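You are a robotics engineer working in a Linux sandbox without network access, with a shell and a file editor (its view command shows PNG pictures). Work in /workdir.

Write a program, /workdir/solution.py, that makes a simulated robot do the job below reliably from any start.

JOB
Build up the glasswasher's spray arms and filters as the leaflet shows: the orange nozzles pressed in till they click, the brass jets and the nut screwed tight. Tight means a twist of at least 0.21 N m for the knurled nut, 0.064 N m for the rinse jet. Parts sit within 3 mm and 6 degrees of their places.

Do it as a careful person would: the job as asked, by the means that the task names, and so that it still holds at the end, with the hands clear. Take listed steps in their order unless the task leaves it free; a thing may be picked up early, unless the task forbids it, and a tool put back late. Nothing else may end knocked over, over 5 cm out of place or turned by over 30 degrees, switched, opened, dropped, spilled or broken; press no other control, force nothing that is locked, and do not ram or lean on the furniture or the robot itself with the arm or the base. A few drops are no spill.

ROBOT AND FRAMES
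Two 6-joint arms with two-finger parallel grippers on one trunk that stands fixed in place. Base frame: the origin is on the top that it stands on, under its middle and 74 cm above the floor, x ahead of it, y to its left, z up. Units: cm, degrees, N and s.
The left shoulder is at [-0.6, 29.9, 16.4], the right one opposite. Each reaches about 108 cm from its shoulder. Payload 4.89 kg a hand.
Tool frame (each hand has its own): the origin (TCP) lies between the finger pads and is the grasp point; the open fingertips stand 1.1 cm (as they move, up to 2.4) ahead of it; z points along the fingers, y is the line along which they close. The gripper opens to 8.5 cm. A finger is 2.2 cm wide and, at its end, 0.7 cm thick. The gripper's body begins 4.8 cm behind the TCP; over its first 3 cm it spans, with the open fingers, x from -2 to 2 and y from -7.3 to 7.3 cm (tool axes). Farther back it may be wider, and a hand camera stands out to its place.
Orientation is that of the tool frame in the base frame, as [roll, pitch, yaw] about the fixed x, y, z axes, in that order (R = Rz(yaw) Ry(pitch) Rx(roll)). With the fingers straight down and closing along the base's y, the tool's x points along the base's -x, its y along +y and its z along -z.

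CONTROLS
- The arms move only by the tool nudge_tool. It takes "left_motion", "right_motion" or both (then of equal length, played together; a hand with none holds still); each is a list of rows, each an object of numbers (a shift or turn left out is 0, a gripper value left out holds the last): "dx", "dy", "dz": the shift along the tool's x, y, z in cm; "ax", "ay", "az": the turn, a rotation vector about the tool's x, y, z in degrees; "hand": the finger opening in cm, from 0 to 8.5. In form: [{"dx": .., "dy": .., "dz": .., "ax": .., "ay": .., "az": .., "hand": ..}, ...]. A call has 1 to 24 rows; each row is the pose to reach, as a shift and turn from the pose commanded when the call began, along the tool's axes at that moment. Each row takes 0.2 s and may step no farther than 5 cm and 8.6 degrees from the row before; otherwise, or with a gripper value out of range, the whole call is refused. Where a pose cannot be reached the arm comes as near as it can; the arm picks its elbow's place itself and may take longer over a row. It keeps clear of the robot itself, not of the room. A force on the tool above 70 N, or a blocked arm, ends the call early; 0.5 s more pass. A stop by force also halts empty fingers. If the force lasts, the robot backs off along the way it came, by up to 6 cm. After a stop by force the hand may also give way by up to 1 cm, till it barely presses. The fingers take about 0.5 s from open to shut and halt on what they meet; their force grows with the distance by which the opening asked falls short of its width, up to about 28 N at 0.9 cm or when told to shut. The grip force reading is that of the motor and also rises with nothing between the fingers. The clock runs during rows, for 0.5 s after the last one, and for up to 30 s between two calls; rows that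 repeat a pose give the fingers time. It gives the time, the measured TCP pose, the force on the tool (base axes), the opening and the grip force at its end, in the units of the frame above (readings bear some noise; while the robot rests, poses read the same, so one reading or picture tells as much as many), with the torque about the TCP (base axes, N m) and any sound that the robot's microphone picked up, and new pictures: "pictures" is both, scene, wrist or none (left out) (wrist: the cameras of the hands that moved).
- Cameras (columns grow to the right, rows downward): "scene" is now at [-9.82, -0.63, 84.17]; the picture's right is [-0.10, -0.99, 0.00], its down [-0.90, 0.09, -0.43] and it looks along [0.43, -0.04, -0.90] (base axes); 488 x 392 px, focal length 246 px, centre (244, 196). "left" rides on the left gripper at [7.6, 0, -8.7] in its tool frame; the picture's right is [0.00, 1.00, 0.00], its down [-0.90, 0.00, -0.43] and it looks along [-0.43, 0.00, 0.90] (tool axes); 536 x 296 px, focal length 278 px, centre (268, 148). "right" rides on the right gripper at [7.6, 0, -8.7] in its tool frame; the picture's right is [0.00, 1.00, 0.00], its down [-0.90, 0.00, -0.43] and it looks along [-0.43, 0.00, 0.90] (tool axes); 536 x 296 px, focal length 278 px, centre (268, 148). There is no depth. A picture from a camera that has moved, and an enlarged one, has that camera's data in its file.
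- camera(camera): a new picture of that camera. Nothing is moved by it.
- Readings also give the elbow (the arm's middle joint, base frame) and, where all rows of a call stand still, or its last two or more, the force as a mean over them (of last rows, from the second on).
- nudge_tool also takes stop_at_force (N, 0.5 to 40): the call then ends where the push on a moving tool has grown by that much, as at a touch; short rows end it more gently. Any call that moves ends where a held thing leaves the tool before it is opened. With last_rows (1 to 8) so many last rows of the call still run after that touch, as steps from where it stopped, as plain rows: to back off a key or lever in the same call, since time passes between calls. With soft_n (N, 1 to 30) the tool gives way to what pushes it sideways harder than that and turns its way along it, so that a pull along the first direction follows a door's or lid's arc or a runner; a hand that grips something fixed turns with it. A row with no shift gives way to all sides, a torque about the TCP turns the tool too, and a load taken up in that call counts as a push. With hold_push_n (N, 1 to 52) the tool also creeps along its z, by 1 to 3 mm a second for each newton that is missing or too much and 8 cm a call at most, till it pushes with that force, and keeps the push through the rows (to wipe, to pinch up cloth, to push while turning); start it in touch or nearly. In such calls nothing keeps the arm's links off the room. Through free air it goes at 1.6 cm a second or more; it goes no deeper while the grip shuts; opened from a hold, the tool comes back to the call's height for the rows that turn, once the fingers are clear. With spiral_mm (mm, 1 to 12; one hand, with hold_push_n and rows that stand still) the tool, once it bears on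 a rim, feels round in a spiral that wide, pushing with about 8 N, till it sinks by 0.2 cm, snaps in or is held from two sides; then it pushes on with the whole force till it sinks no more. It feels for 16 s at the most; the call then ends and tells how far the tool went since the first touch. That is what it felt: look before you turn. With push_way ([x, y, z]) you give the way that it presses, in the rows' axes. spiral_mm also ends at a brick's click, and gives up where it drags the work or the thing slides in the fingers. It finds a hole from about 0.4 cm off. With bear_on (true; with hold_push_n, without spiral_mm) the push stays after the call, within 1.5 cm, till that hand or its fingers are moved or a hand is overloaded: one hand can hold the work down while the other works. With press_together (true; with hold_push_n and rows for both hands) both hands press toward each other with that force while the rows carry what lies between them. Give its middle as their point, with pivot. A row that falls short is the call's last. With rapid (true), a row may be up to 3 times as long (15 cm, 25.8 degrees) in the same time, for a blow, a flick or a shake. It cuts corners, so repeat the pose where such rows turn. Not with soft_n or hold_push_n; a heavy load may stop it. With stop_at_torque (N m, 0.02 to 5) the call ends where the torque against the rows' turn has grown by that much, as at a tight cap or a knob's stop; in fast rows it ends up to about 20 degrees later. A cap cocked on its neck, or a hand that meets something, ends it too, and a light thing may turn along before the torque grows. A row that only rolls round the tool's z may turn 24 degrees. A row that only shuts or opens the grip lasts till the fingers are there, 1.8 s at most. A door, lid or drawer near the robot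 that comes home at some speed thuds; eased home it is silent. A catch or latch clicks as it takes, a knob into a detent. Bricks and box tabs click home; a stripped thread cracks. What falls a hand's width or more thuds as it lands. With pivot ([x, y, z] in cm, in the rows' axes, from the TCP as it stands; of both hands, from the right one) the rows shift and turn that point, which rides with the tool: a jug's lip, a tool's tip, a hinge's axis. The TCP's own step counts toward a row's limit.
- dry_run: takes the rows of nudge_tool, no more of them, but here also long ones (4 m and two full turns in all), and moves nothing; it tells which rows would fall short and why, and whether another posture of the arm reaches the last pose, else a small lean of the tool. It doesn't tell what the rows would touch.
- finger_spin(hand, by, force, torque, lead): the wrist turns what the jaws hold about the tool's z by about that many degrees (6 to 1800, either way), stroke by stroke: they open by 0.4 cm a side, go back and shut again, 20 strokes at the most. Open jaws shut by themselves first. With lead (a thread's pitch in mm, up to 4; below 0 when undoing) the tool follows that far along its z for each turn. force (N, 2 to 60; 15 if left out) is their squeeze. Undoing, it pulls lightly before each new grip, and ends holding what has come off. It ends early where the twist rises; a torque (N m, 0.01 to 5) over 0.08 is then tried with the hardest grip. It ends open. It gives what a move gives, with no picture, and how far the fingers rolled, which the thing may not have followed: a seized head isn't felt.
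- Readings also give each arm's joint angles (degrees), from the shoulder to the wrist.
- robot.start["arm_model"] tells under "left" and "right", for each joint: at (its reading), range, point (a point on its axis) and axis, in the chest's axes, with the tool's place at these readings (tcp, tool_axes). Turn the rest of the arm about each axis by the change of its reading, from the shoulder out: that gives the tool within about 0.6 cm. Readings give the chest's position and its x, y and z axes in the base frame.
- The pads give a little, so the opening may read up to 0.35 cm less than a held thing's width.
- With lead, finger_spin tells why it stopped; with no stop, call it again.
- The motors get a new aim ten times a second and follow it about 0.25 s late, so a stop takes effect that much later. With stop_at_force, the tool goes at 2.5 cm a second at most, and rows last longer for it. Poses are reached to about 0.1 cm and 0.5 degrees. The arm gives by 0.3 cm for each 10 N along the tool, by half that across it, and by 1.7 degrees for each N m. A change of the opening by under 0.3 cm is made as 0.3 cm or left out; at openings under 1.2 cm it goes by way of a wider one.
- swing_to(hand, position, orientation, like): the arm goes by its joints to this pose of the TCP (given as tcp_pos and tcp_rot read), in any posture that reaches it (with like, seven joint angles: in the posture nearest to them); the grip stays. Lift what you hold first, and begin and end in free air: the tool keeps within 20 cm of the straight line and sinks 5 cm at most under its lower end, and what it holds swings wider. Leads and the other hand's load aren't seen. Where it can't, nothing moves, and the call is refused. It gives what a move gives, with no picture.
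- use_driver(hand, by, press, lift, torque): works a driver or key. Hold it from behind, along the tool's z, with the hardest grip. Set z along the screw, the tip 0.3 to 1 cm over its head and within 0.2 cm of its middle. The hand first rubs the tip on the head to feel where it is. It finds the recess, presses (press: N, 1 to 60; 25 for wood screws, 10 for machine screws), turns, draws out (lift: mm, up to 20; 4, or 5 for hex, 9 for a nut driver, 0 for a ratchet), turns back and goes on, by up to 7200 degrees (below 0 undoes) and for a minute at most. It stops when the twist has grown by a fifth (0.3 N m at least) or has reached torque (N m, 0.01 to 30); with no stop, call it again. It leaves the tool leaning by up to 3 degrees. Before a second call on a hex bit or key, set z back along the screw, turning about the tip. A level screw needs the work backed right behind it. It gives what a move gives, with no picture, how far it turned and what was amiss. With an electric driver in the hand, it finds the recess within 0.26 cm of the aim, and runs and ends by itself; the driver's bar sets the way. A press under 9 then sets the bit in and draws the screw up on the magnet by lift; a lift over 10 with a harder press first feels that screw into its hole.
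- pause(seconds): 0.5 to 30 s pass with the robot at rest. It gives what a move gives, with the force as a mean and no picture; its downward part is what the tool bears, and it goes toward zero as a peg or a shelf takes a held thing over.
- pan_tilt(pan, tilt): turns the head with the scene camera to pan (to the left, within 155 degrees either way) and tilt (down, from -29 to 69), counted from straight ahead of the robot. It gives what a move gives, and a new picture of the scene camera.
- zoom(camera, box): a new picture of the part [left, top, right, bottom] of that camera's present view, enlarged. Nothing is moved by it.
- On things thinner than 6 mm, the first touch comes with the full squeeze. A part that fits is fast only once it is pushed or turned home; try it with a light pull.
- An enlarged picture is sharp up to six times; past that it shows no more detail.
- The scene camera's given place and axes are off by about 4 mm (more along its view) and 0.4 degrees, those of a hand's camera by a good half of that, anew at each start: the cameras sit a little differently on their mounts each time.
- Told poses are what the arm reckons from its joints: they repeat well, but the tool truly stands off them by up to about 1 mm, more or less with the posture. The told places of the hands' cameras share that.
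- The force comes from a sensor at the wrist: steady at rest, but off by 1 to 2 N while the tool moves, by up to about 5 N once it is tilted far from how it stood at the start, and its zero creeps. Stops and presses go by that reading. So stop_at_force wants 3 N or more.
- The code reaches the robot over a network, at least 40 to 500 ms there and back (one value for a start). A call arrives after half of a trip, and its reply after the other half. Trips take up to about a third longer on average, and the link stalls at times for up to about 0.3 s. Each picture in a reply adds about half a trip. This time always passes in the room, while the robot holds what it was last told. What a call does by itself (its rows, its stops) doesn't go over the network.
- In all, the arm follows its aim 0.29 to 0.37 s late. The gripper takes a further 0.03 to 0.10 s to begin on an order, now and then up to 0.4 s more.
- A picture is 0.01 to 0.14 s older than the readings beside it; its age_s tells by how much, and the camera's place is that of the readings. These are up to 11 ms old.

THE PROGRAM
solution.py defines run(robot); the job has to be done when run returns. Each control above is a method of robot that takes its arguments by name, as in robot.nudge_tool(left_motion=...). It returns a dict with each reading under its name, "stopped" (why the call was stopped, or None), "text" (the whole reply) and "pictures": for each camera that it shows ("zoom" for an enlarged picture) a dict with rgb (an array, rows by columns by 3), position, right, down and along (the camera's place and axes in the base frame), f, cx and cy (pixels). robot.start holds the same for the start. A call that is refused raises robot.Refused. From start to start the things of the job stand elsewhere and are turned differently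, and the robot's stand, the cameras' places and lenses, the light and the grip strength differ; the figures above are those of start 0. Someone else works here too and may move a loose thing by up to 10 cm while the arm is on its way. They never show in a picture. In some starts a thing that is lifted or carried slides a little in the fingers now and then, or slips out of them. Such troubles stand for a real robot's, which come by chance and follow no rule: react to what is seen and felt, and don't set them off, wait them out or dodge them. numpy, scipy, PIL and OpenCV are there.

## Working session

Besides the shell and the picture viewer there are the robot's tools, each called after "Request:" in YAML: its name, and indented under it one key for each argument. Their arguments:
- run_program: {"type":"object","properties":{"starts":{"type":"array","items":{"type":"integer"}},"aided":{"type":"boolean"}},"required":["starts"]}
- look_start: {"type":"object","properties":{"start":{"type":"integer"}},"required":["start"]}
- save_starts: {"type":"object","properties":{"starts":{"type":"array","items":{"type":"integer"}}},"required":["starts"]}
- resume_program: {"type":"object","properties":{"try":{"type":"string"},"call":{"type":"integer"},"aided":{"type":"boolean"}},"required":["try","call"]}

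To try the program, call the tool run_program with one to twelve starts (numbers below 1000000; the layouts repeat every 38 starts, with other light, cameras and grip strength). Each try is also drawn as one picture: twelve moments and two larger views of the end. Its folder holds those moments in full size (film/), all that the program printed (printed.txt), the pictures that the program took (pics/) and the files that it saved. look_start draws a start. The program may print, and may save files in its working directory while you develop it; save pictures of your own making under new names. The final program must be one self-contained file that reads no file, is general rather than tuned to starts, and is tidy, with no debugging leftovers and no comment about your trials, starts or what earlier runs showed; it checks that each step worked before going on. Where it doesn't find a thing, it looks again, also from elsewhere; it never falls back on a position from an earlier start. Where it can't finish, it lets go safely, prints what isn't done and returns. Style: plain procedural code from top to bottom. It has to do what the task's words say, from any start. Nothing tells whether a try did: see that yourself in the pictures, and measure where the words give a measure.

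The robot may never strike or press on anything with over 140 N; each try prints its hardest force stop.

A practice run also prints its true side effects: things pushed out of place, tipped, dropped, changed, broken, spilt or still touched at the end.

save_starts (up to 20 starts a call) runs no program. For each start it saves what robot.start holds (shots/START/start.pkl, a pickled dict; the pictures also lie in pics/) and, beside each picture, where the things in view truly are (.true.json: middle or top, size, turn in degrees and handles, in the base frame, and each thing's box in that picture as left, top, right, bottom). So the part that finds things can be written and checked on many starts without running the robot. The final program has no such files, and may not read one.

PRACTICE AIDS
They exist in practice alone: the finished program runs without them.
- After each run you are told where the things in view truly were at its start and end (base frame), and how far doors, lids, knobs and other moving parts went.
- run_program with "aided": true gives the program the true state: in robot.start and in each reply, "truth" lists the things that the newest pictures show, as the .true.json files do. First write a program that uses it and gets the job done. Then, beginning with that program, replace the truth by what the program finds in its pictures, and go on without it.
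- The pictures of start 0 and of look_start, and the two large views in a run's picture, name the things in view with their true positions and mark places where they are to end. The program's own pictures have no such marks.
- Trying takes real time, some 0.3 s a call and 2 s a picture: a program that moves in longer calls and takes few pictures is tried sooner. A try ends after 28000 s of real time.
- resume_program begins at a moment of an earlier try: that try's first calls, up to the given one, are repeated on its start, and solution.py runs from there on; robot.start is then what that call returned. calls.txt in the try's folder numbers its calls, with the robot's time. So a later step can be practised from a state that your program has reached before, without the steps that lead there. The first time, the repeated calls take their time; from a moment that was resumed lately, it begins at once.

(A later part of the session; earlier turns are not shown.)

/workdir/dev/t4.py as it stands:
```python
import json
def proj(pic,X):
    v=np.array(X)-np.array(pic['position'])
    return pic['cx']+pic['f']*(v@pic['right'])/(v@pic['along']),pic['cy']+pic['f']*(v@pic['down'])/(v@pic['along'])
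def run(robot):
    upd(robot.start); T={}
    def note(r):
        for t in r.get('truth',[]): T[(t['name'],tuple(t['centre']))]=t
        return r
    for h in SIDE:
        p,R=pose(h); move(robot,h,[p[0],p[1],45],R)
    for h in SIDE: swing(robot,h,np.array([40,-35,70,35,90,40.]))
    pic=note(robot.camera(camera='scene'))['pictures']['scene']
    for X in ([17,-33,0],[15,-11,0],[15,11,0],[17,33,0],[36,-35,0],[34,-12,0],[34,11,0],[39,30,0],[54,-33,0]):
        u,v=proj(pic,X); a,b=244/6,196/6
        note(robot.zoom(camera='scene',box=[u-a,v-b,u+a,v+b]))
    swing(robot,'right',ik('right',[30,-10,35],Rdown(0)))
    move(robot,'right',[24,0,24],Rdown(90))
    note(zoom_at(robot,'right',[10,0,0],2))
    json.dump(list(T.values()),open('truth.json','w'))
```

Request:
run_program:
  starts: [0,1,2,3,4,5,6,7,8,9]
  aided: true

```text
start 0: the program ran to its end; ended at 24 s after 17 calls; force stops 0; side effects: none; picture: runs/009_start0/film.png
truly, at the start (base frame, cm): sump plate middle [30.9, 2.5, 8.9], turned -90.0 degrees; overflow pipe middle [41.7, -17.8, 5.7], turned -95.0 degrees; bearing ring middle [27.7, -29.2, 1.7], turned -12.0 degrees; wash arm middle [27.6, 20.1, 2.4], turned 179.0 degrees; spacer sleeve middle [37.0, -37.4, 1.1], turned -79.0 degrees; rinse arm middle [40.1, 31.5, 2.2], turned 5.0 degrees; thrust washer middle [53.2, -29.4, 0.5], turned 111.0 degrees; knurled nut middle [16.9, -18.7, 2.2], turned 53.0 degrees; wash nozzle middle [19.4, 26.7, 2.0], turned 1.0 degrees; spray arm leaflet middle [56.4, 1.0, 13.3], turned -90.0 degrees; blue parts board middle [30.5, 1.0, 1.4], turned -90.0 degrees
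truly, at the end (base frame, cm): sump plate middle [30.9, 2.5, 8.9], turned -90.0 degrees; filter cup middle [19.6, -36.6, 2.6], turned 87.0 degrees; fine sieve middle [26.0, -40.0, 2.1], turned 5.0 degrees; bearing ring middle [27.7, -29.2, 1.7], turned -12.0 degrees; wash arm middle [27.6, 20.1, 2.4], turned 179.0 degrees; spacer sleeve middle [37.0, -37.4, 1.1], turned -79.0 degrees; rinse arm middle [40.1, 31.5, 2.2], turned 5.0 degrees; thrust washer middle [53.2, -29.4, 0.5], turned 111.0 degrees; knurled nut middle [16.9, -18.7, 2.2], turned 53.0 degrees; wash nozzle middle [15.3, -3.0, 0.8], turned 36.0 degrees; wash nozzle middle [19.4, 26.7, 2.0], turned 1.0 degrees; wash nozzle middle [9.6, 3.2, 0.8], turned 7.0 degrees; wash nozzle middle [9.7, -5.1, 0.8], turned 81.0 degrees; wash nozzle middle [10.2, 15.8, 0.8], turned -56.0 degrees; rinse jet middle [15.1, -9.3, 0.9], turned -88.0 degrees; blue parts board middle [30.5, 1.0, 1.4], turned -90.0 degrees
move left [56.11 -0.71 45.  ] err [-0.05  0.   -0.05] [-0.1 -0.1 -0. ] None [28.7, 24.7, 0.0, 44.2, 69.1, 90.0, 28.8] [28.7 24.9 43.8 68.8 90.  28.7] t 1.4
move right [ 55.06 -49.26  45.  ] err [-0.04  0.01  0.03] [-0.  -0.1  0. ] None [-24.1, -0.2, 0.0, 74.9, 74.9, 90.0, -24.1] [-24.1  -0.1  74.9  74.8  90.  -24.1] t 3.2
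swing left None [39.7, -35.2, 0.0, 70.1, 35.2, 90.0, 39.8] 7.2
swing right None [39.8, -35.2, 0.0, 70.2, 35.1, 90.1, 39.8] 11.5
swing right None [33.7, -15.5, 0.0, 102.9, 87.2, 90.0, 33.7] 19.6
move right [24.  0. 24.] err [-0.04 -0.02 -0.03] [-0.2  0.  -0.1] None [49.9, -5.5, 0.0, 111.0, 105.4, 90.2, -40.1] [ 49.7  -5.5 111.1 105.5  90.  -40.3] t 23.1

start 1: the program ran to its end; ended at 23 s after 17 calls; force stops 0; side effects: none; picture: runs/009_start1/film.png
truly, at the start (base frame, cm): sump plate middle [33.3, 1.0, 8.9], turned -90.0 degrees; filter cup middle [47.6, -35.5, 1.9], turned -63.0 degrees; overflow pipe middle [39.5, -16.8, 5.7], turned -90.0 degrees; wash arm middle [30.5, 21.5, 2.4], turned 0.0 degrees; spacer sleeve middle [37.1, -26.1, 2.3], turned 146.0 degrees; rinse arm middle [30.8, 27.7, 2.2], turned -169.0 degrees; thrust washer middle [29.8, -31.8, 1.7], turned -124.0 degrees; knurled nut middle [9.8, -6.0, 1.0], turned 169.0 degrees; spray arm leaflet middle [56.4, 1.0, 13.3], turned -90.0 degrees; blue parts board middle [30.5, 1.0, 1.4], turned -90.0 degrees
truly, at the end (base frame, cm): sump plate middle [33.3, 1.0, 8.9], turned -90.0 degrees; filter cup middle [47.6, -35.5, 1.9], turned -63.0 degrees; fine sieve middle [25.1, -38.9, 2.1], turned 28.0 degrees; overflow pipe middle [39.5, -16.8, 5.7], turned -90.0 degrees; bearing ring middle [30.2, -45.1, 0.5], turned -92.0 degrees; wash arm middle [30.5, 21.5, 2.4], turned 0.0 degrees; spacer sleeve middle [37.1, -26.1, 2.3], turned 146.0 degrees; rinse arm middle [30.8, 27.7, 2.2], turned -169.0 degrees; thrust washer middle [29.8, -31.8, 1.7], turned -124.0 degrees; knurled nut middle [9.8, -6.0, 1.0], turned 169.0 degrees; wash nozzle middle [11.1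, 3.4, 0.8], turned 28.0 degrees; wash nozzle middle [13.9, 21.1, 0.8], turned -133.0 degrees; wash nozzle middle [12.1, 12.7, 0.8], turned -118.0 degrees; rinse jet middle [14.7, -1.3, 0.9], turned 93.0 degrees; blue parts board middle [30.5, 1.0, 1.4], turned -90.0 degrees; spray arm leaflet middle [56.4, 1.0, 13.3], turned -90.0 degrees
move left [47.07 -5.86 45.  ] err [-0.03 -0.05  0.01] [-0.1 -0.1 -0. ] None [37.1, 20.0, 0.0, 50.9, 71.0, 90.0, 37.2] [37.1 20.1 50.7 70.8 90.  37.1] t 1.6
move right [ 45.37 -48.02  45.  ] err [-0.06  0.02  0.  ] [ 0.  -0.2 -0. ] None [-28.4, -13.8, 0.0, 86.7, 73.1, 90.0, -28.4] [-28.4 -13.6  86.5  73.   90.  -28.4] t 3.4
swing left None [39.9, -35.2, 0.0, 70.2, 35.2, 90.0, 39.9] 7.2
swing right None [39.5, -35.2, 0.0, 69.9, 34.9, 90.1, 39.5] 11.0
swing right None [33.6, -15.6, 0.0, 103.0, 87.2, 90.0, 33.6] 18.8
move right [24.  0. 24.] err [-0.08 -0.05 -0.04] [-0.2  0.   0. ] None [49.9, -5.5, 0.0, 111.0, 105.4, 90.2, -40.1] [ 49.7  -5.5 111.1 105.5  90.  -40.3] t 22.1

start 2: the program ran to its end; ended at 17 s after 17 calls; force stops 0; side effects: none; picture: runs/009_start2/film.png
truly, at the start (base frame, cm): sump plate middle [33.3, 1.0, 8.9], turned -90.0 degrees; filter cup middle [49.2, -24.9, 1.9], turned 166.0 degrees; fine sieve middle [33.7, -24.7, 3.3], turned -117.0 degrees; overflow pipe middle [42.7, -17.9, 5.7], turned -88.0 degrees; wash arm middle [30.5, 21.5, 2.4], turned 0.0 degrees; spacer sleeve middle [45.9, -33.7, 1.7], turned -96.0 degrees; rinse arm middle [33.7, 29.0, 2.2], turned -4.0 degrees; thrust washer middle [43.2, -41.5, 0.5], turned -90.0 degrees; knurled nut middle [16.6, -13.7, 2.2], turned -15.0 degrees; spray arm leaflet middle [56.4, 1.0, 13.3], turned -90.0 degrees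; blue parts board middle [30.5, 1.0, 1.4], turned -90.0 degrees
truly, at the end (base frame, cm): sump plate middle [33.3, 1.0, 8.9], turned -90.0 degrees; filter cup middle [49.2, -24.9, 1.9], turned 166.0 degrees; fine sieve middle [33.7, -24.7, 3.3], turned -117.0 degrees; overflow pipe middle [42.7, -17.9, 5.7], turned -88.0 degrees; bearing ring middle [23.2, -40.1, 0.5], turned 162.0 degrees; wash arm middle [30.5, 21.5, 2.4], turned 0.0 degrees; spacer sleeve middle [45.9, -33.7, 1.7], turned -96.0 degrees; rinse arm middle [33.7, 29.0, 2.2], turned -4.0 degrees; thrust washer middle [43.2, -41.5, 0.5], turned -90.0 degrees; knurled nut middle [16.6, -13.7, 2.2], turned -15.0 degrees; wash nozzle middle [13.2, 23.8, 0.8], turned 125.0 degrees; wash nozzle middle [11.3, 17.5, 0.8], turned 0.0 degrees; wash nozzle middle [14.5, 2.5, 0.8], turned -36.0 degrees; wash nozzle middle [12.8, 13.4, 0.8], turned 131.0 degrees; wash nozzle middle [12.8, 8.5, 0.8], turned 19.0 degrees; blue parts board middle [30.5, 1.0, 1.4], turned -90.0 degrees
move left [47.46 -2.15 45.  ] err [-0.01  0.    0.01] [-0.1 -0.1 -0. ] None [34.0, 15.9, 0.0, 56.4, 72.4, 90.0, 34.1] [34.  16.  56.2 72.2 90.  34.1] t 1.5
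move right [ 35.31 -53.    45.  ] err [-0.01  0.02 -0.09] [-0.1 -0.1 -0. ] None [-45.9, -25.5, 0.0, 94.0, 68.7, 90.0, -46.0] [-45.9 -25.3  93.8  68.5  90.  -46. ] t 3.1
swing left None [39.8, -35.2, 0.0, 70.3, 35.2, 90.0, 39.9] 6.4
swing right None [40.0, -35.1, 0.0, 70.2, 35.2, 90.1, 39.9] 9.8
swing right None [33.5, -15.7, 0.0, 103.0, 87.1, 90.0, 33.4] 13.9
move right [24.  0. 24.] err [-0.03  0.12 -0.05] [ 0.1 -0.2 -0.2] None [49.9, -5.4, 0.0, 111.1, 105.9, 90.0, -39.9] [ 49.7  -5.5 111.1 105.5  90.  -40.3] t 17.1

start 3: the program ran to its end; ended at 19 s after 17 calls; force stops 0; side effects: none; picture: runs/009_start3/film.png
truly, at the start (base frame, cm): sump plate middle [33.3, 1.0, 8.9], turned -90.0 degrees; filter cup middle [39.6, -36.8, 2.5], turned 121.0 degrees; fine sieve middle [39.5, -22.5, 3.3], turned -90.0 degrees; overflow pipe middle [39.5, -16.8, 5.7], turned -90.0 degrees; bearing ring middle [26.0, -31.6, 1.7], turned 53.0 degrees; wash arm middle [30.5, 21.5, 2.4], turned 0.0 degrees; spacer sleeve middle [49.4, -24.4, 1.1], turned -36.0 degrees; rinse arm middle [31.3, 31.8, 2.2], turned 155.0 degrees; thrust washer middle [37.0, -30.0, 1.7], turned 9.0 degrees; spray arm leaflet middle [56.4, 1.0, 13.3], turned -90.0 degrees; blue parts board middle [30.5, 1.0, 1.4], turned -90.0 degrees
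truly, at the end (base frame, cm): sump plate middle [33.3, 1.0, 8.9], turned -90.0 degrees; filter cup middle [39.6, -36.8, 2.5], turned 121.0 degrees; bearing ring middle [26.0, -31.6, 1.7], turned 53.0 degrees; wash arm middle [30.5, 21.5, 2.4], turned 0.0 degrees; spacer sleeve middle [49.4, -24.4, 1.1], turned -36.0 degrees; rinse arm middle [31.3, 31.8, 2.2], turned 155.0 degrees; thrust washer middle [37.0, -30.0, 1.7], turned 9.0 degrees; knurled nut middle [19.2, -32.8, 2.2], turned 129.0 degrees; wash nozzle middle [19.9, 5.4, 2.0], turned 127.0 degrees; wash nozzle middle [14.8, 7.4, 0.8], turned 167.0 degrees; wash nozzle middle [10.7, 15.2, 0.8], turned -120.0 degrees; wash nozzle middle [10.7, 0.7, 0.8], turned -33.0 degrees; wash nozzle middle [14.9, 11.0, 0.8], turned 38.0 degrees; rinse jet middle [11.3, -9.1, 1.0], turned 8.0 degrees; rinse jet middle [17.4, -4.3, 2.1], turned 126.0 degrees; blue parts board middle [30.5, 1.0, 1.4], turned -90.0 degrees
move left [56.02 -3.1  45.  ] err [-0.07 -0.03  0.02] [-0.  -0.1 -0. ] None [30.6, 27.7, 0.0, 39.5, 67.3, 90.0, 30.6] [30.6 27.9 39.2 67.1 90.  30.6] t 1.3
move right [ 45.75 -52.59  45.  ] err [-0.08 -0.05 -0.01] [ 0.  -0.1 -0. ] None [-34.1, -12.0, 0.0, 85.4, 73.6, 90.0, -34.2] [-33.9 -11.9  85.3  73.6  90.  -34. ] t 2.6
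swing left None [39.3, -35.3, 0.0, 70.2, 35.0, 90.0, 39.3] 6.6
swing right None [40.5, -35.0, 0.0, 69.9, 35.2, 90.1, 40.4] 10.6
swing right None [33.5, -15.4, 0.0, 102.8, 86.7, 90.0, 33.4] 15.3
move right [24.  0. 24.] err [0.06 0.16 0.05] [ 0.1 -0.3 -0.1] None [49.9, -5.4, 0.0, 110.9, 105.8, 90.2, -40.0] [ 49.7  -5.5 111.1 105.5  90.  -40.3] t 18.5

start 4: the program ran to its end; ended at 25 s after 17 calls; force stops 0; side effects: none; picture: runs/009_start4/film.png
truly, at the start (base frame, cm): sump plate middle [33.3, 1.0, 8.9], turned -90.0 degrees; filter cup middle [33.2, -37.8, 1.9], turned -32.0 degrees; fine sieve middle [36.7, -28.3, 3.3], turned 38.0 degrees; overflow pipe middle [42.5, -17.6, 5.7], turned -123.0 degrees; bearing ring middle [49.7, -38.9, 0.5], turned -27.0 degrees; wash arm middle [29.2, 19.7, 2.4], turned 177.0 degrees; spacer sleeve middle [46.8, -30.1, 1.1], turned 69.0 degrees; rinse arm middle [33.9, 26.2, 2.2], turned 177.0 degrees; spray arm leaflet middle [56.0, 1.5, 13.3], turned -91.0 degrees; blue parts board middle [30.5, 1.0, 1.4], turned -90.0 degrees
truly, at the end (base frame, cm): sump plate middle [33.3, 1.0, 8.9], turned -90.0 degrees; filter cup middle [33.2, -37.8, 1.9], turned -32.0 degrees; fine sieve middle [36.7, -28.3, 3.3], turned 38.0 degrees; overflow pipe middle [42.5, -17.6, 5.7], turned -123.0 degrees; bearing ring middle [49.7, -38.9, 0.5], turned -27.0 degrees; wash arm middle [29.2, 19.7, 2.4], turned 177.0 degrees; spacer sleeve middle [46.8, -30.1, 1.1], turned 69.0 degrees; rinse arm middle [33.9, 26.2, 2.2], turned 177.0 degrees; thrust washer middle [19.7, -38.6, 0.5], turned 89.0 degrees; knurled nut middle [23.7, -30.9, 2.2], turned -55.0 degrees; wash nozzle middle [13.9,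 6.1, 0.8], turned 176.0 degrees; wash nozzle middle [12.2, 18.3, 0.8], turned 60.0 degrees; wash nozzle middle [10.6, -9.9, 0.8], turned -77.0 degrees; rinse jet middle [12.6, 0.6, 1.0], turned -88.0 degrees; rinse jet middle [17.8, -7.2, 2.2], turned 169.0 degrees; blue parts board middle [30.5, 1.0, 1.4], turned -90.0 degrees
move left [38.86 -1.05 45.  ] err [-0.03 -0.02 -0.04] [-0.1 -0.1 -0. ] None [38.4, 6.3, 0.0, 68.1, 74.5, 90.0, 38.4] [38.3  6.4 68.  74.4 90.  38.4] t 1.3
move right [ 43.6  -44.91  45.  ] err [-0.04 -0.01 -0.02] [-0.  -0.1  0. ] None [-25.3, -16.6, 0.0, 88.7, 72.2, 89.9, -25.2] [-25.2 -16.5  88.6  72.1  90.  -25.2] t 3.0
swing left None [39.4, -35.2, 0.0, 70.0, 35.0, 90.0, 39.4] 6.3
swing right None [40.2, -35.1, 0.0, 70.1, 35.2, 90.1, 40.2] 10.2
swing right None [33.5, -15.6, 0.0, 103.1, 87.2, 90.0, 33.5] 20.9
move right [24.  0. 24.] err [ 0.03 -0.03  0.04] [-0.   0.2  0.1] None [49.6, -5.5, 0.0, 111.0, 105.4, 89.9, -40.4] [ 49.7  -5.5 111.1 105.5  90.  -40.3] t 24.4

start 5: the program ran to its end; ended at 21 s after 17 calls; force stops 0; side effects: none; picture: runs/009_start5/film.png
truly, at the start (base frame, cm): sump plate middle [33.3, 1.0, 8.9], turned -90.0 degrees; filter cup middle [33.4, -37.2, 2.5], turned 8.0 degrees; fine sieve middle [44.4, -33.5, 3.3], turned 171.0 degrees; overflow pipe middle [39.5, -16.8, 5.7], turned -90.0 degrees; bearing ring middle [35.7, -22.4, 1.7], turned 61.0 degrees; wash arm middle [39.1, 33.9, 2.4], turned -179.0 degrees; spacer sleeve middle [24.8, -39.6, 1.1], turned -2.0 degrees; rinse arm middle [29.9, 21.4, 2.2], turned -9.0 degrees; knurled nut middle [9.7, -19.1, 1.0], turned -48.0 degrees; spray arm leaflet middle [56.1, 2.7, 13.3], turned -91.0 degrees; blue parts board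 middle [30.5, 1.0, 1.4], turned -90.0 degrees; tart middle [38.4, 43.3, 1.4], turned 15.0 degrees
truly, at the end (base frame, cm): sump plate middle [33.3, 1.0, 8.9], turned -90.0 degrees; filter cup middle [33.4, -37.2, 2.5], turned 8.0 degrees; fine sieve middle [44.4, -33.5, 3.3], turned 171.0 degrees; bearing ring middle [35.7, -22.4, 1.7], turned 61.0 degrees; wash arm middle [39.1, 33.9, 2.4], turned -179.0 degrees; spacer sleeve middle [24.8, -39.6, 1.1], turned -2.0 degrees; rinse arm middle [29.9, 21.4, 2.2], turned -9.0 degrees; knurled nut middle [9.7, -19.1, 1.0], turned -48.0 degrees; wash nozzle middle [11.1, -7.7, 0.8], turned 46.0 degrees; wash nozzle middle [20.2, 0.5, 2.0], turned -87.0 degrees; wash nozzle middle [10.0, -2.3, 0.8], turned -146.0 degrees; wash nozzle middle [14.6, -6.0, 0.8], turned -126.0 degrees; wash nozzle middle [10.6, 10.4, 0.8], turned 41.0 degrees; rinse jet middle [21.1, 12.2, 2.2], turned -46.0 degrees; rinse jet middle [15.1, 1.6, 1.0], turned 60.0 degrees; blue parts board middle [30.5, 1.0, 1.4], turned -90.0 degrees
move left [54.93 11.69 45.  ] err [-0.08 -0.04 -0.03] [ 0.  -0.1 -0. ] None [18.4, 11.2, 0.0, 62.4, 73.8, 90.1, 18.5] [18.4 11.4 62.2 73.6 90.1 18.5] t 1.6
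move right [ 58.44 -37.21  45.  ] err [ 0.01  0.01 -0.01] [ 0.  -0.1  0. ] None [-9.5, 4.1, 0.0, 70.6, 74.9, 90.2, -9.6] [-9.4  4.2 70.5 74.8 90.2 -9.5] t 2.8
swing left None [39.8, -35.2, 0.0, 70.0, 35.1, 90.2, 39.9] 6.6
swing right None [40.0, -35.1, 0.0, 70.0, 35.1, 90.0, 39.9] 10.6
swing right None [33.4, -15.6, 0.0, 102.9, 87.1, 90.0, 33.4] 17.0
move right [24.  0. 24.] err [0.06 0.02 0.02] [-0.3 -0.3  0. ] None [50.0, -5.3, 0.0, 110.8, 105.5, 90.4, -40.0] [ 49.7  -5.5 111.1 105.5  90.  -40.3] t 20.3

start 6: the program ran to its end; ended at 22 s after 17 calls; force stops 0; side effects: none; picture: runs/009_start6/film.png
truly, at the start (base frame, cm): sump plate middle [33.3, 6.0, 8.9], turned -90.0 degrees; filter cup middle [46.8, -26.7, 2.5], turned -115.0 degrees; overflow pipe middle [39.5, -11.8, 5.7], turned -90.0 degrees; bearing ring middle [33.5, -21.4, 1.7], turned 165.0 degrees; wash arm middle [30.5, 26.5, 2.4], turned 0.0 degrees; spacer sleeve middle [35.8, -35.9, 1.1], turned 167.0 degrees; rinse arm middle [29.6, 37.7, 2.2], turned -176.0 degrees; thrust washer middle [37.3, -30.6, 1.3], turned 37.0 degrees; knurled nut middle [10.2, -17.2, 1.0], turned -114.0 degrees; spray arm leaflet middle [56.4, 6.0, 13.3], turned -90.0 degrees; blue parts board middle [30.5, 6.0, 1.4], turned -90.0 degrees
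truly, at the end (base frame, cm): sump plate middle [33.3, 6.0, 8.9], turned -90.0 degrees; filter cup middle [46.8, -26.7, 2.5], turned -115.0 degrees; fine sieve middle [21.0, -34.2, 2.1], turned 32.0 degrees; overflow pipe middle [39.5, -11.8, 5.7], turned -90.0 degrees; bearing ring middle [33.5, -21.4, 1.7], turned 165.0 degrees; wash arm middle [30.5, 26.5, 2.4], turned 0.0 degrees; spacer sleeve middle [35.8, -35.9, 1.1], turned 167.0 degrees; rinse arm middle [29.6, 37.7, 2.2], turned -176.0 degrees; thrust washer middle [37.3, -30.6, 1.3], turned 37.0 degrees; knurled nut middle [10.2, -17.2, 1.0], turned -114.0 degrees; wash nozzle middle [16.7, 16.3, 2.0], turned -65.0 degrees; wash nozzle middle [21.0, 23.1, 2.0], turned 90.0 degrees; wash nozzle middle [25.1, -9.7, 2.0], turned -104.0 degrees; wash nozzle middle [10.4, 2.6, 0.8], turned -144.0 degrees; wash nozzle middle [13.4, 6.6, 0.8], turned -98.0 degrees; rinse jet middle [13.5, 10.1, 1.0], turned 67.0 degrees
move left [55.49  7.8  45.  ] err [-0.04 -0.01 -0.03] [-0.  -0.1 -0. ] None [21.8, 15.3, 0.0, 57.3, 72.6, 90.0, 21.8] [21.8 15.4 57.1 72.4 90.  21.8] t 1.2
move right [ 55.61 -41.19  45.  ] err [0.   0.02 0.03] [-0.1 -0.1 -0. ] None [-14.7, -0.1, 0.0, 74.9, 74.9, 90.0, -14.7] [-14.7  -0.1  74.8  74.8  90.  -14.6] t 2.8
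swing left None [39.4, -35.2, 0.0, 70.0, 35.0, 90.0, 39.4] 6.6
swing right None [39.8, -35.3, 0.0, 70.2, 35.1, 90.1, 39.8] 10.7
swing right None [33.7, -15.7, 0.0, 103.0, 87.2, 90.0, 33.8] 18.4
move right [24.  0. 24.] err [ 0.02 -0.03  0.02] [-0.3 -0.   0.2] None [49.8, -5.4, 0.0, 110.8, 105.2, 90.2, -40.4] [ 49.7  -5.5 111.1 105.5  90.  -40.3] t 21.9

start 7: the program ran to its end; ended at 21 s after 17 calls; force stops 0; side effects: none; picture: runs/009_start7/film.png
truly, at the start (base frame, cm): sump plate middle [33.3, -4.0, 8.9], turned -90.0 degrees; filter cup middle [34.2, -38.6, 3.1], turned -175.0 degrees; fine sieve middle [46.9, -33.1, 2.1], turned -6.0 degrees; overflow pipe middle [39.5, -21.8, 5.7], turned -90.0 degrees; bearing ring middle [32.5, -24.8, 1.7], turned 56.0 degrees; wash arm middle [30.5, 16.5, 2.4], turned 0.0 degrees; spacer sleeve middle [38.2, -44.8, 1.1], turned 177.0 degrees; rinse arm middle [30.5, 24.0, 2.2], turned 0.0 degrees; thrust washer middle [56.7, -40.9, 0.5], turned -3.0 degrees; knurled nut middle [15.3, -21.4, 1.2], turned 50.0 degrees; spray arm leaflet middle [56.4, -1.4, 13.3], turned -89.0 degrees; blue parts board middle [30.5, -4.0, 1.4], turned -90.0 degrees
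truly, at the end (base frame, cm): sump plate middle [33.3, -4.0, 8.9], turned -90.0 degrees; filter cup middle [34.2, -38.6, 3.1], turned -175.0 degrees; fine sieve middle [46.9, -33.1, 2.1], turned -6.0 degrees; bearing ring middle [32.5, -24.8, 1.7], turned 56.0 degrees; wash arm middle [30.5, 16.5, 2.4], turned 0.0 degrees; spacer sleeve middle [38.2, -44.8, 1.1], turned 177.0 degrees; rinse arm middle [30.5, 24.0, 2.2], turned 0.0 degrees; knurled nut middle [15.3, -21.4, 1.2], turned 50.0 degrees; wash nozzle middle [18.2, -5.1, 2.0], turned -143.0 degrees; wash nozzle middle [21.9, 5.7, 2.0], turned 3.0 degrees; wash nozzle middle [15.6, 3.0, 1.1], turned -139.0 degrees; wash nozzle middle [14.6, -7.1, 0.8], turned -67.0 degrees; rinse jet middle [14.2, 2.0, 1.0], turned 7.0 degrees; rinse jet middle [10.9, -4.4, 1.0], turned -128.0 degrees; blue parts board middle [30.5, -4.0, 1.4], turned -90.0 degrees; spray arm leaflet middle [56.4, -1.4, 13.3], turned -89.0 degrees
move left [55.7   6.69 45.  ] err [-0.04  0.01  0.02] [0. 0. 0.] None [22.7, 16.6, 0.0, 55.5, 72.1, 90.0, 22.7] [22.7 16.7 55.4 72.  90.  22.7] t 1.6
move right [ 55.33 -46.87  45.  ] err [-0.04 -0.04 -0.02] [0. 0. 0.] None [-21.3, -0.2, 0.0, 75.0, 74.8, 90.1, -21.3] [-21.3  -0.1  74.9  74.8  90.1 -21.2] t 3.4
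swing left None [39.7, -35.2, 0.0, 70.1, 35.1, 90.0, 39.8] 7.1
swing right None [40.3, -35.0, 0.0, 70.0, 35.2, 90.2, 40.4] 11.3
swing right None [33.7, -15.6, 0.0, 102.9, 87.1, 90.1, 33.8] 17.1
move right [24.  0. 24.] err [-0.02  0.09  0.05] [0.1 0.1 0.2] None [49.8, -5.4, 0.0, 110.9, 105.5, 89.9, -40.4] [ 49.7  -5.5 111.1 105.5  90.  -40.3] t 20.4

start 8: the program ran to its end; ended at 25 s after 17 calls; force stops 0; side effects: none; picture: runs/009_start8/film.png
truly, at the start (base frame, cm): sump plate middle [33.3, 1.0, 8.9], turned -90.0 degrees; filter cup middle [49.2, -30.3, 1.9], turned 58.0 degrees; overflow pipe middle [37.4, -16.5, 5.7], turned -62.0 degrees; bearing ring middle [32.3, -18.5, 1.7], turned -90.0 degrees; wash arm middle [26.4, 21.1, 2.4], turned 1.0 degrees; spacer sleeve middle [33.1, -40.4, 1.1], turned -147.0 degrees; rinse arm middle [26.8, 31.3, 2.2], turned -169.0 degrees; thrust washer middle [41.7, -31.8, 1.7], turned -179.0 degrees; spray arm leaflet middle [56.2, 1.2, 13.3], turned -91.0 degrees; blue parts board middle [30.5, 1.0, 1.4], turned -90.0 degrees
truly, at the end (base frame, cm): sump plate middle [33.3, 1.0, 8.9], turned -90.0 degrees; filter cup middle [49.2, -30.3, 1.9], turned 58.0 degrees; fine sieve middle [19.1, -36.5, 2.7], turned -172.0 degrees; overflow pipe middle [37.4, -16.5, 5.7], turned -62.0 degrees; bearing ring middle [32.3, -18.5, 1.7], turned -90.0 degrees; wash arm middle [26.4, 21.1, 2.4], turned 1.0 degrees; spacer sleeve middle [33.1, -40.4, 1.1], turned -147.0 degrees; rinse arm middle [26.8, 31.3, 2.2], turned -169.0 degrees; thrust washer middle [41.7, -31.8, 1.7], turned -179.0 degrees; knurled nut middle [25.7, -33.5, 2.2], turned -91.0 degrees; wash nozzle middle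 [14.6, -3.9, 0.8], turned 12.0 degrees; wash nozzle middle [10.6, 0.3, 0.8], turned -58.0 degrees; wash nozzle middle [10.7, -7.9, 0.8], turned 128.0 degrees; wash nozzle middle [16.5, 5.9, 2.0], turned -40.0 degrees; wash nozzle middle [13.2, 13.7, 0.8], turned 80.0 degrees; rinse jet middle [14.7, -8.2, 1.0], turned 90.0 degrees
move left [47.33 -2.76 45.  ] err [-0.03 -0.02 -0.02] [ 0.  -0.1  0. ] None [34.6, 16.6, 0.0, 55.5, 72.1, 89.9, 34.7] [34.6 16.6 55.4 71.9 89.9 34.7] t 1.7
move right [ 43.85 -52.27  45.  ] err [-0.04  0.04 -0.03] [ 0.  -0.1  0. ] None [-35.1, -14.5, 0.0, 87.3, 72.9, 90.0, -35.2] [-35.1 -14.4  87.2  72.8  90.1 -35.2] t 3.3
swing left None [39.1, -35.2, 0.0, 69.9, 34.8, 89.9, 39.1] 7.0
swing right None [39.9, -35.1, 0.0, 70.1, 35.2, 90.1, 39.9] 11.1
swing right None [33.6, -15.6, 0.0, 103.0, 87.2, 90.0, 33.5] 20.2
move right [24.  0. 24.] err [ 0.06 -0.02 -0.03] [-0.2 -0.1 -0.1] None [49.8, -5.4, 0.0, 111.0, 105.5, 90.2, -40.1] [ 49.7  -5.5 111.1 105.5  90.  -40.3] t 23.8

start 9: the program ran to its end; ended at 22 s after 17 calls; force stops 0; side effects: none; picture: runs/009_start9/film.png
truly, at the start (base frame, cm): sump plate middle [33.3, 1.0, 8.9], turned -90.0 degrees; filter cup middle [41.8, -37.4, 1.9], turned 172.0 degrees; fine sieve middle [39.5, -22.5, 3.3], turned -90.0 degrees; overflow pipe middle [42.9, -17.8, 5.7], turned -88.0 degrees; wash arm middle [27.1, 22.7, 2.4], turned 179.0 degrees; spacer sleeve middle [32.7, -40.4, 1.1], turned 66.0 degrees; rinse arm middle [30.6, 34.9, 2.2], turned -179.0 degrees; thrust washer middle [39.6, -28.4, 1.7], turned 49.0 degrees; knurled nut middle [21.6, -25.4, 2.2], turned -5.0 degrees; spray arm leaflet middle [56.4, 1.0, 13.3], turned -90.0 degrees; blue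 parts board middle [30.5, 1.0, 1.4], turned -90.0 degrees
truly, at the end (base frame, cm): sump plate middle [33.3, 1.0, 8.9], turned -90.0 degrees; filter cup middle [41.8, -37.4, 1.9], turned 172.0 degrees; fine sieve middle [39.5, -22.5, 3.3], turned -90.0 degrees; overflow pipe middle [42.9, -17.8, 5.7], turned -88.0 degrees; bearing ring middle [24.9, -44.5, 0.5], turned -154.0 degrees; wash arm middle [27.1, 22.7, 2.4], turned 179.0 degrees; spacer sleeve middle [32.7, -40.4, 1.1], turned 66.0 degrees; rinse arm middle [30.6, 34.9, 2.2], turned -179.0 degrees; thrust washer middle [39.6, -28.4, 1.7], turned 49.0 degrees; knurled nut middle [21.6, -25.4, 2.2], turned -5.0 degrees; wash nozzle middle [14.6, 10.8, 0.8], turned 140.0 degrees; wash nozzle middle [22.7, 27.8, 2.0], turned 30.0 degrees; wash nozzle middle [20.2, 17.1, 2.0], turned 132.0 degrees; wash nozzle middle [20.7, 1.6, 2.0], turned -40.0 degrees; wash nozzle middle [14.0, 15.7, 0.8], turned 41.0 degrees; rinse jet middle [13.3, -5.1, 1.0], turned -4.0 degrees
move left [46.7  -8.51 45.  ] err [ 0.03 -0.04  0.  ] [-0.1 -0.1 -0. ] None [39.2, 23.2, 0.0, 46.3, 69.6, 90.0, 39.3] [39.2 23.2 46.3 69.5 90.  39.3] t 1.2
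move right [ 43.   -47.07  45.  ] err [-0.08  0.01 -0.05] [ 0.  -0.1  0. ] None [-28.8, -17.2, 0.0, 89.1, 72.1, 90.0, -28.9] [-28.8 -17.   88.9  72.   90.1 -28.9] t 2.8
swing left None [39.3, -35.3, 0.0, 70.2, 35.0, 89.9, 39.4] 6.6
swing right None [39.9, -35.1, 0.0, 69.9, 35.0, 90.1, 39.8] 10.3
swing right None [33.5, -15.7, 0.0, 103.1, 87.3, 90.0, 33.4] 18.2
move right [24.  0. 24.] err [-0.03  0.04  0.03] [-0.2  0.  -0.2] None [49.9, -5.4, 0.0, 110.8, 105.3, 90.1, -39.9] [ 49.7  -5.5 111.1 105.5  90.  -40.3] t 21.6
```

```bash
cd /workdir; sed -i "s/^S={}$/S={}\nimport builtins\ndef print(*a):\n    builtins.print(*a,file=open('log.txt','a'))/" dev/lib0.py; cat dev/lib0.py dev/t4.py > solution.py
```

```text
(no output)
```

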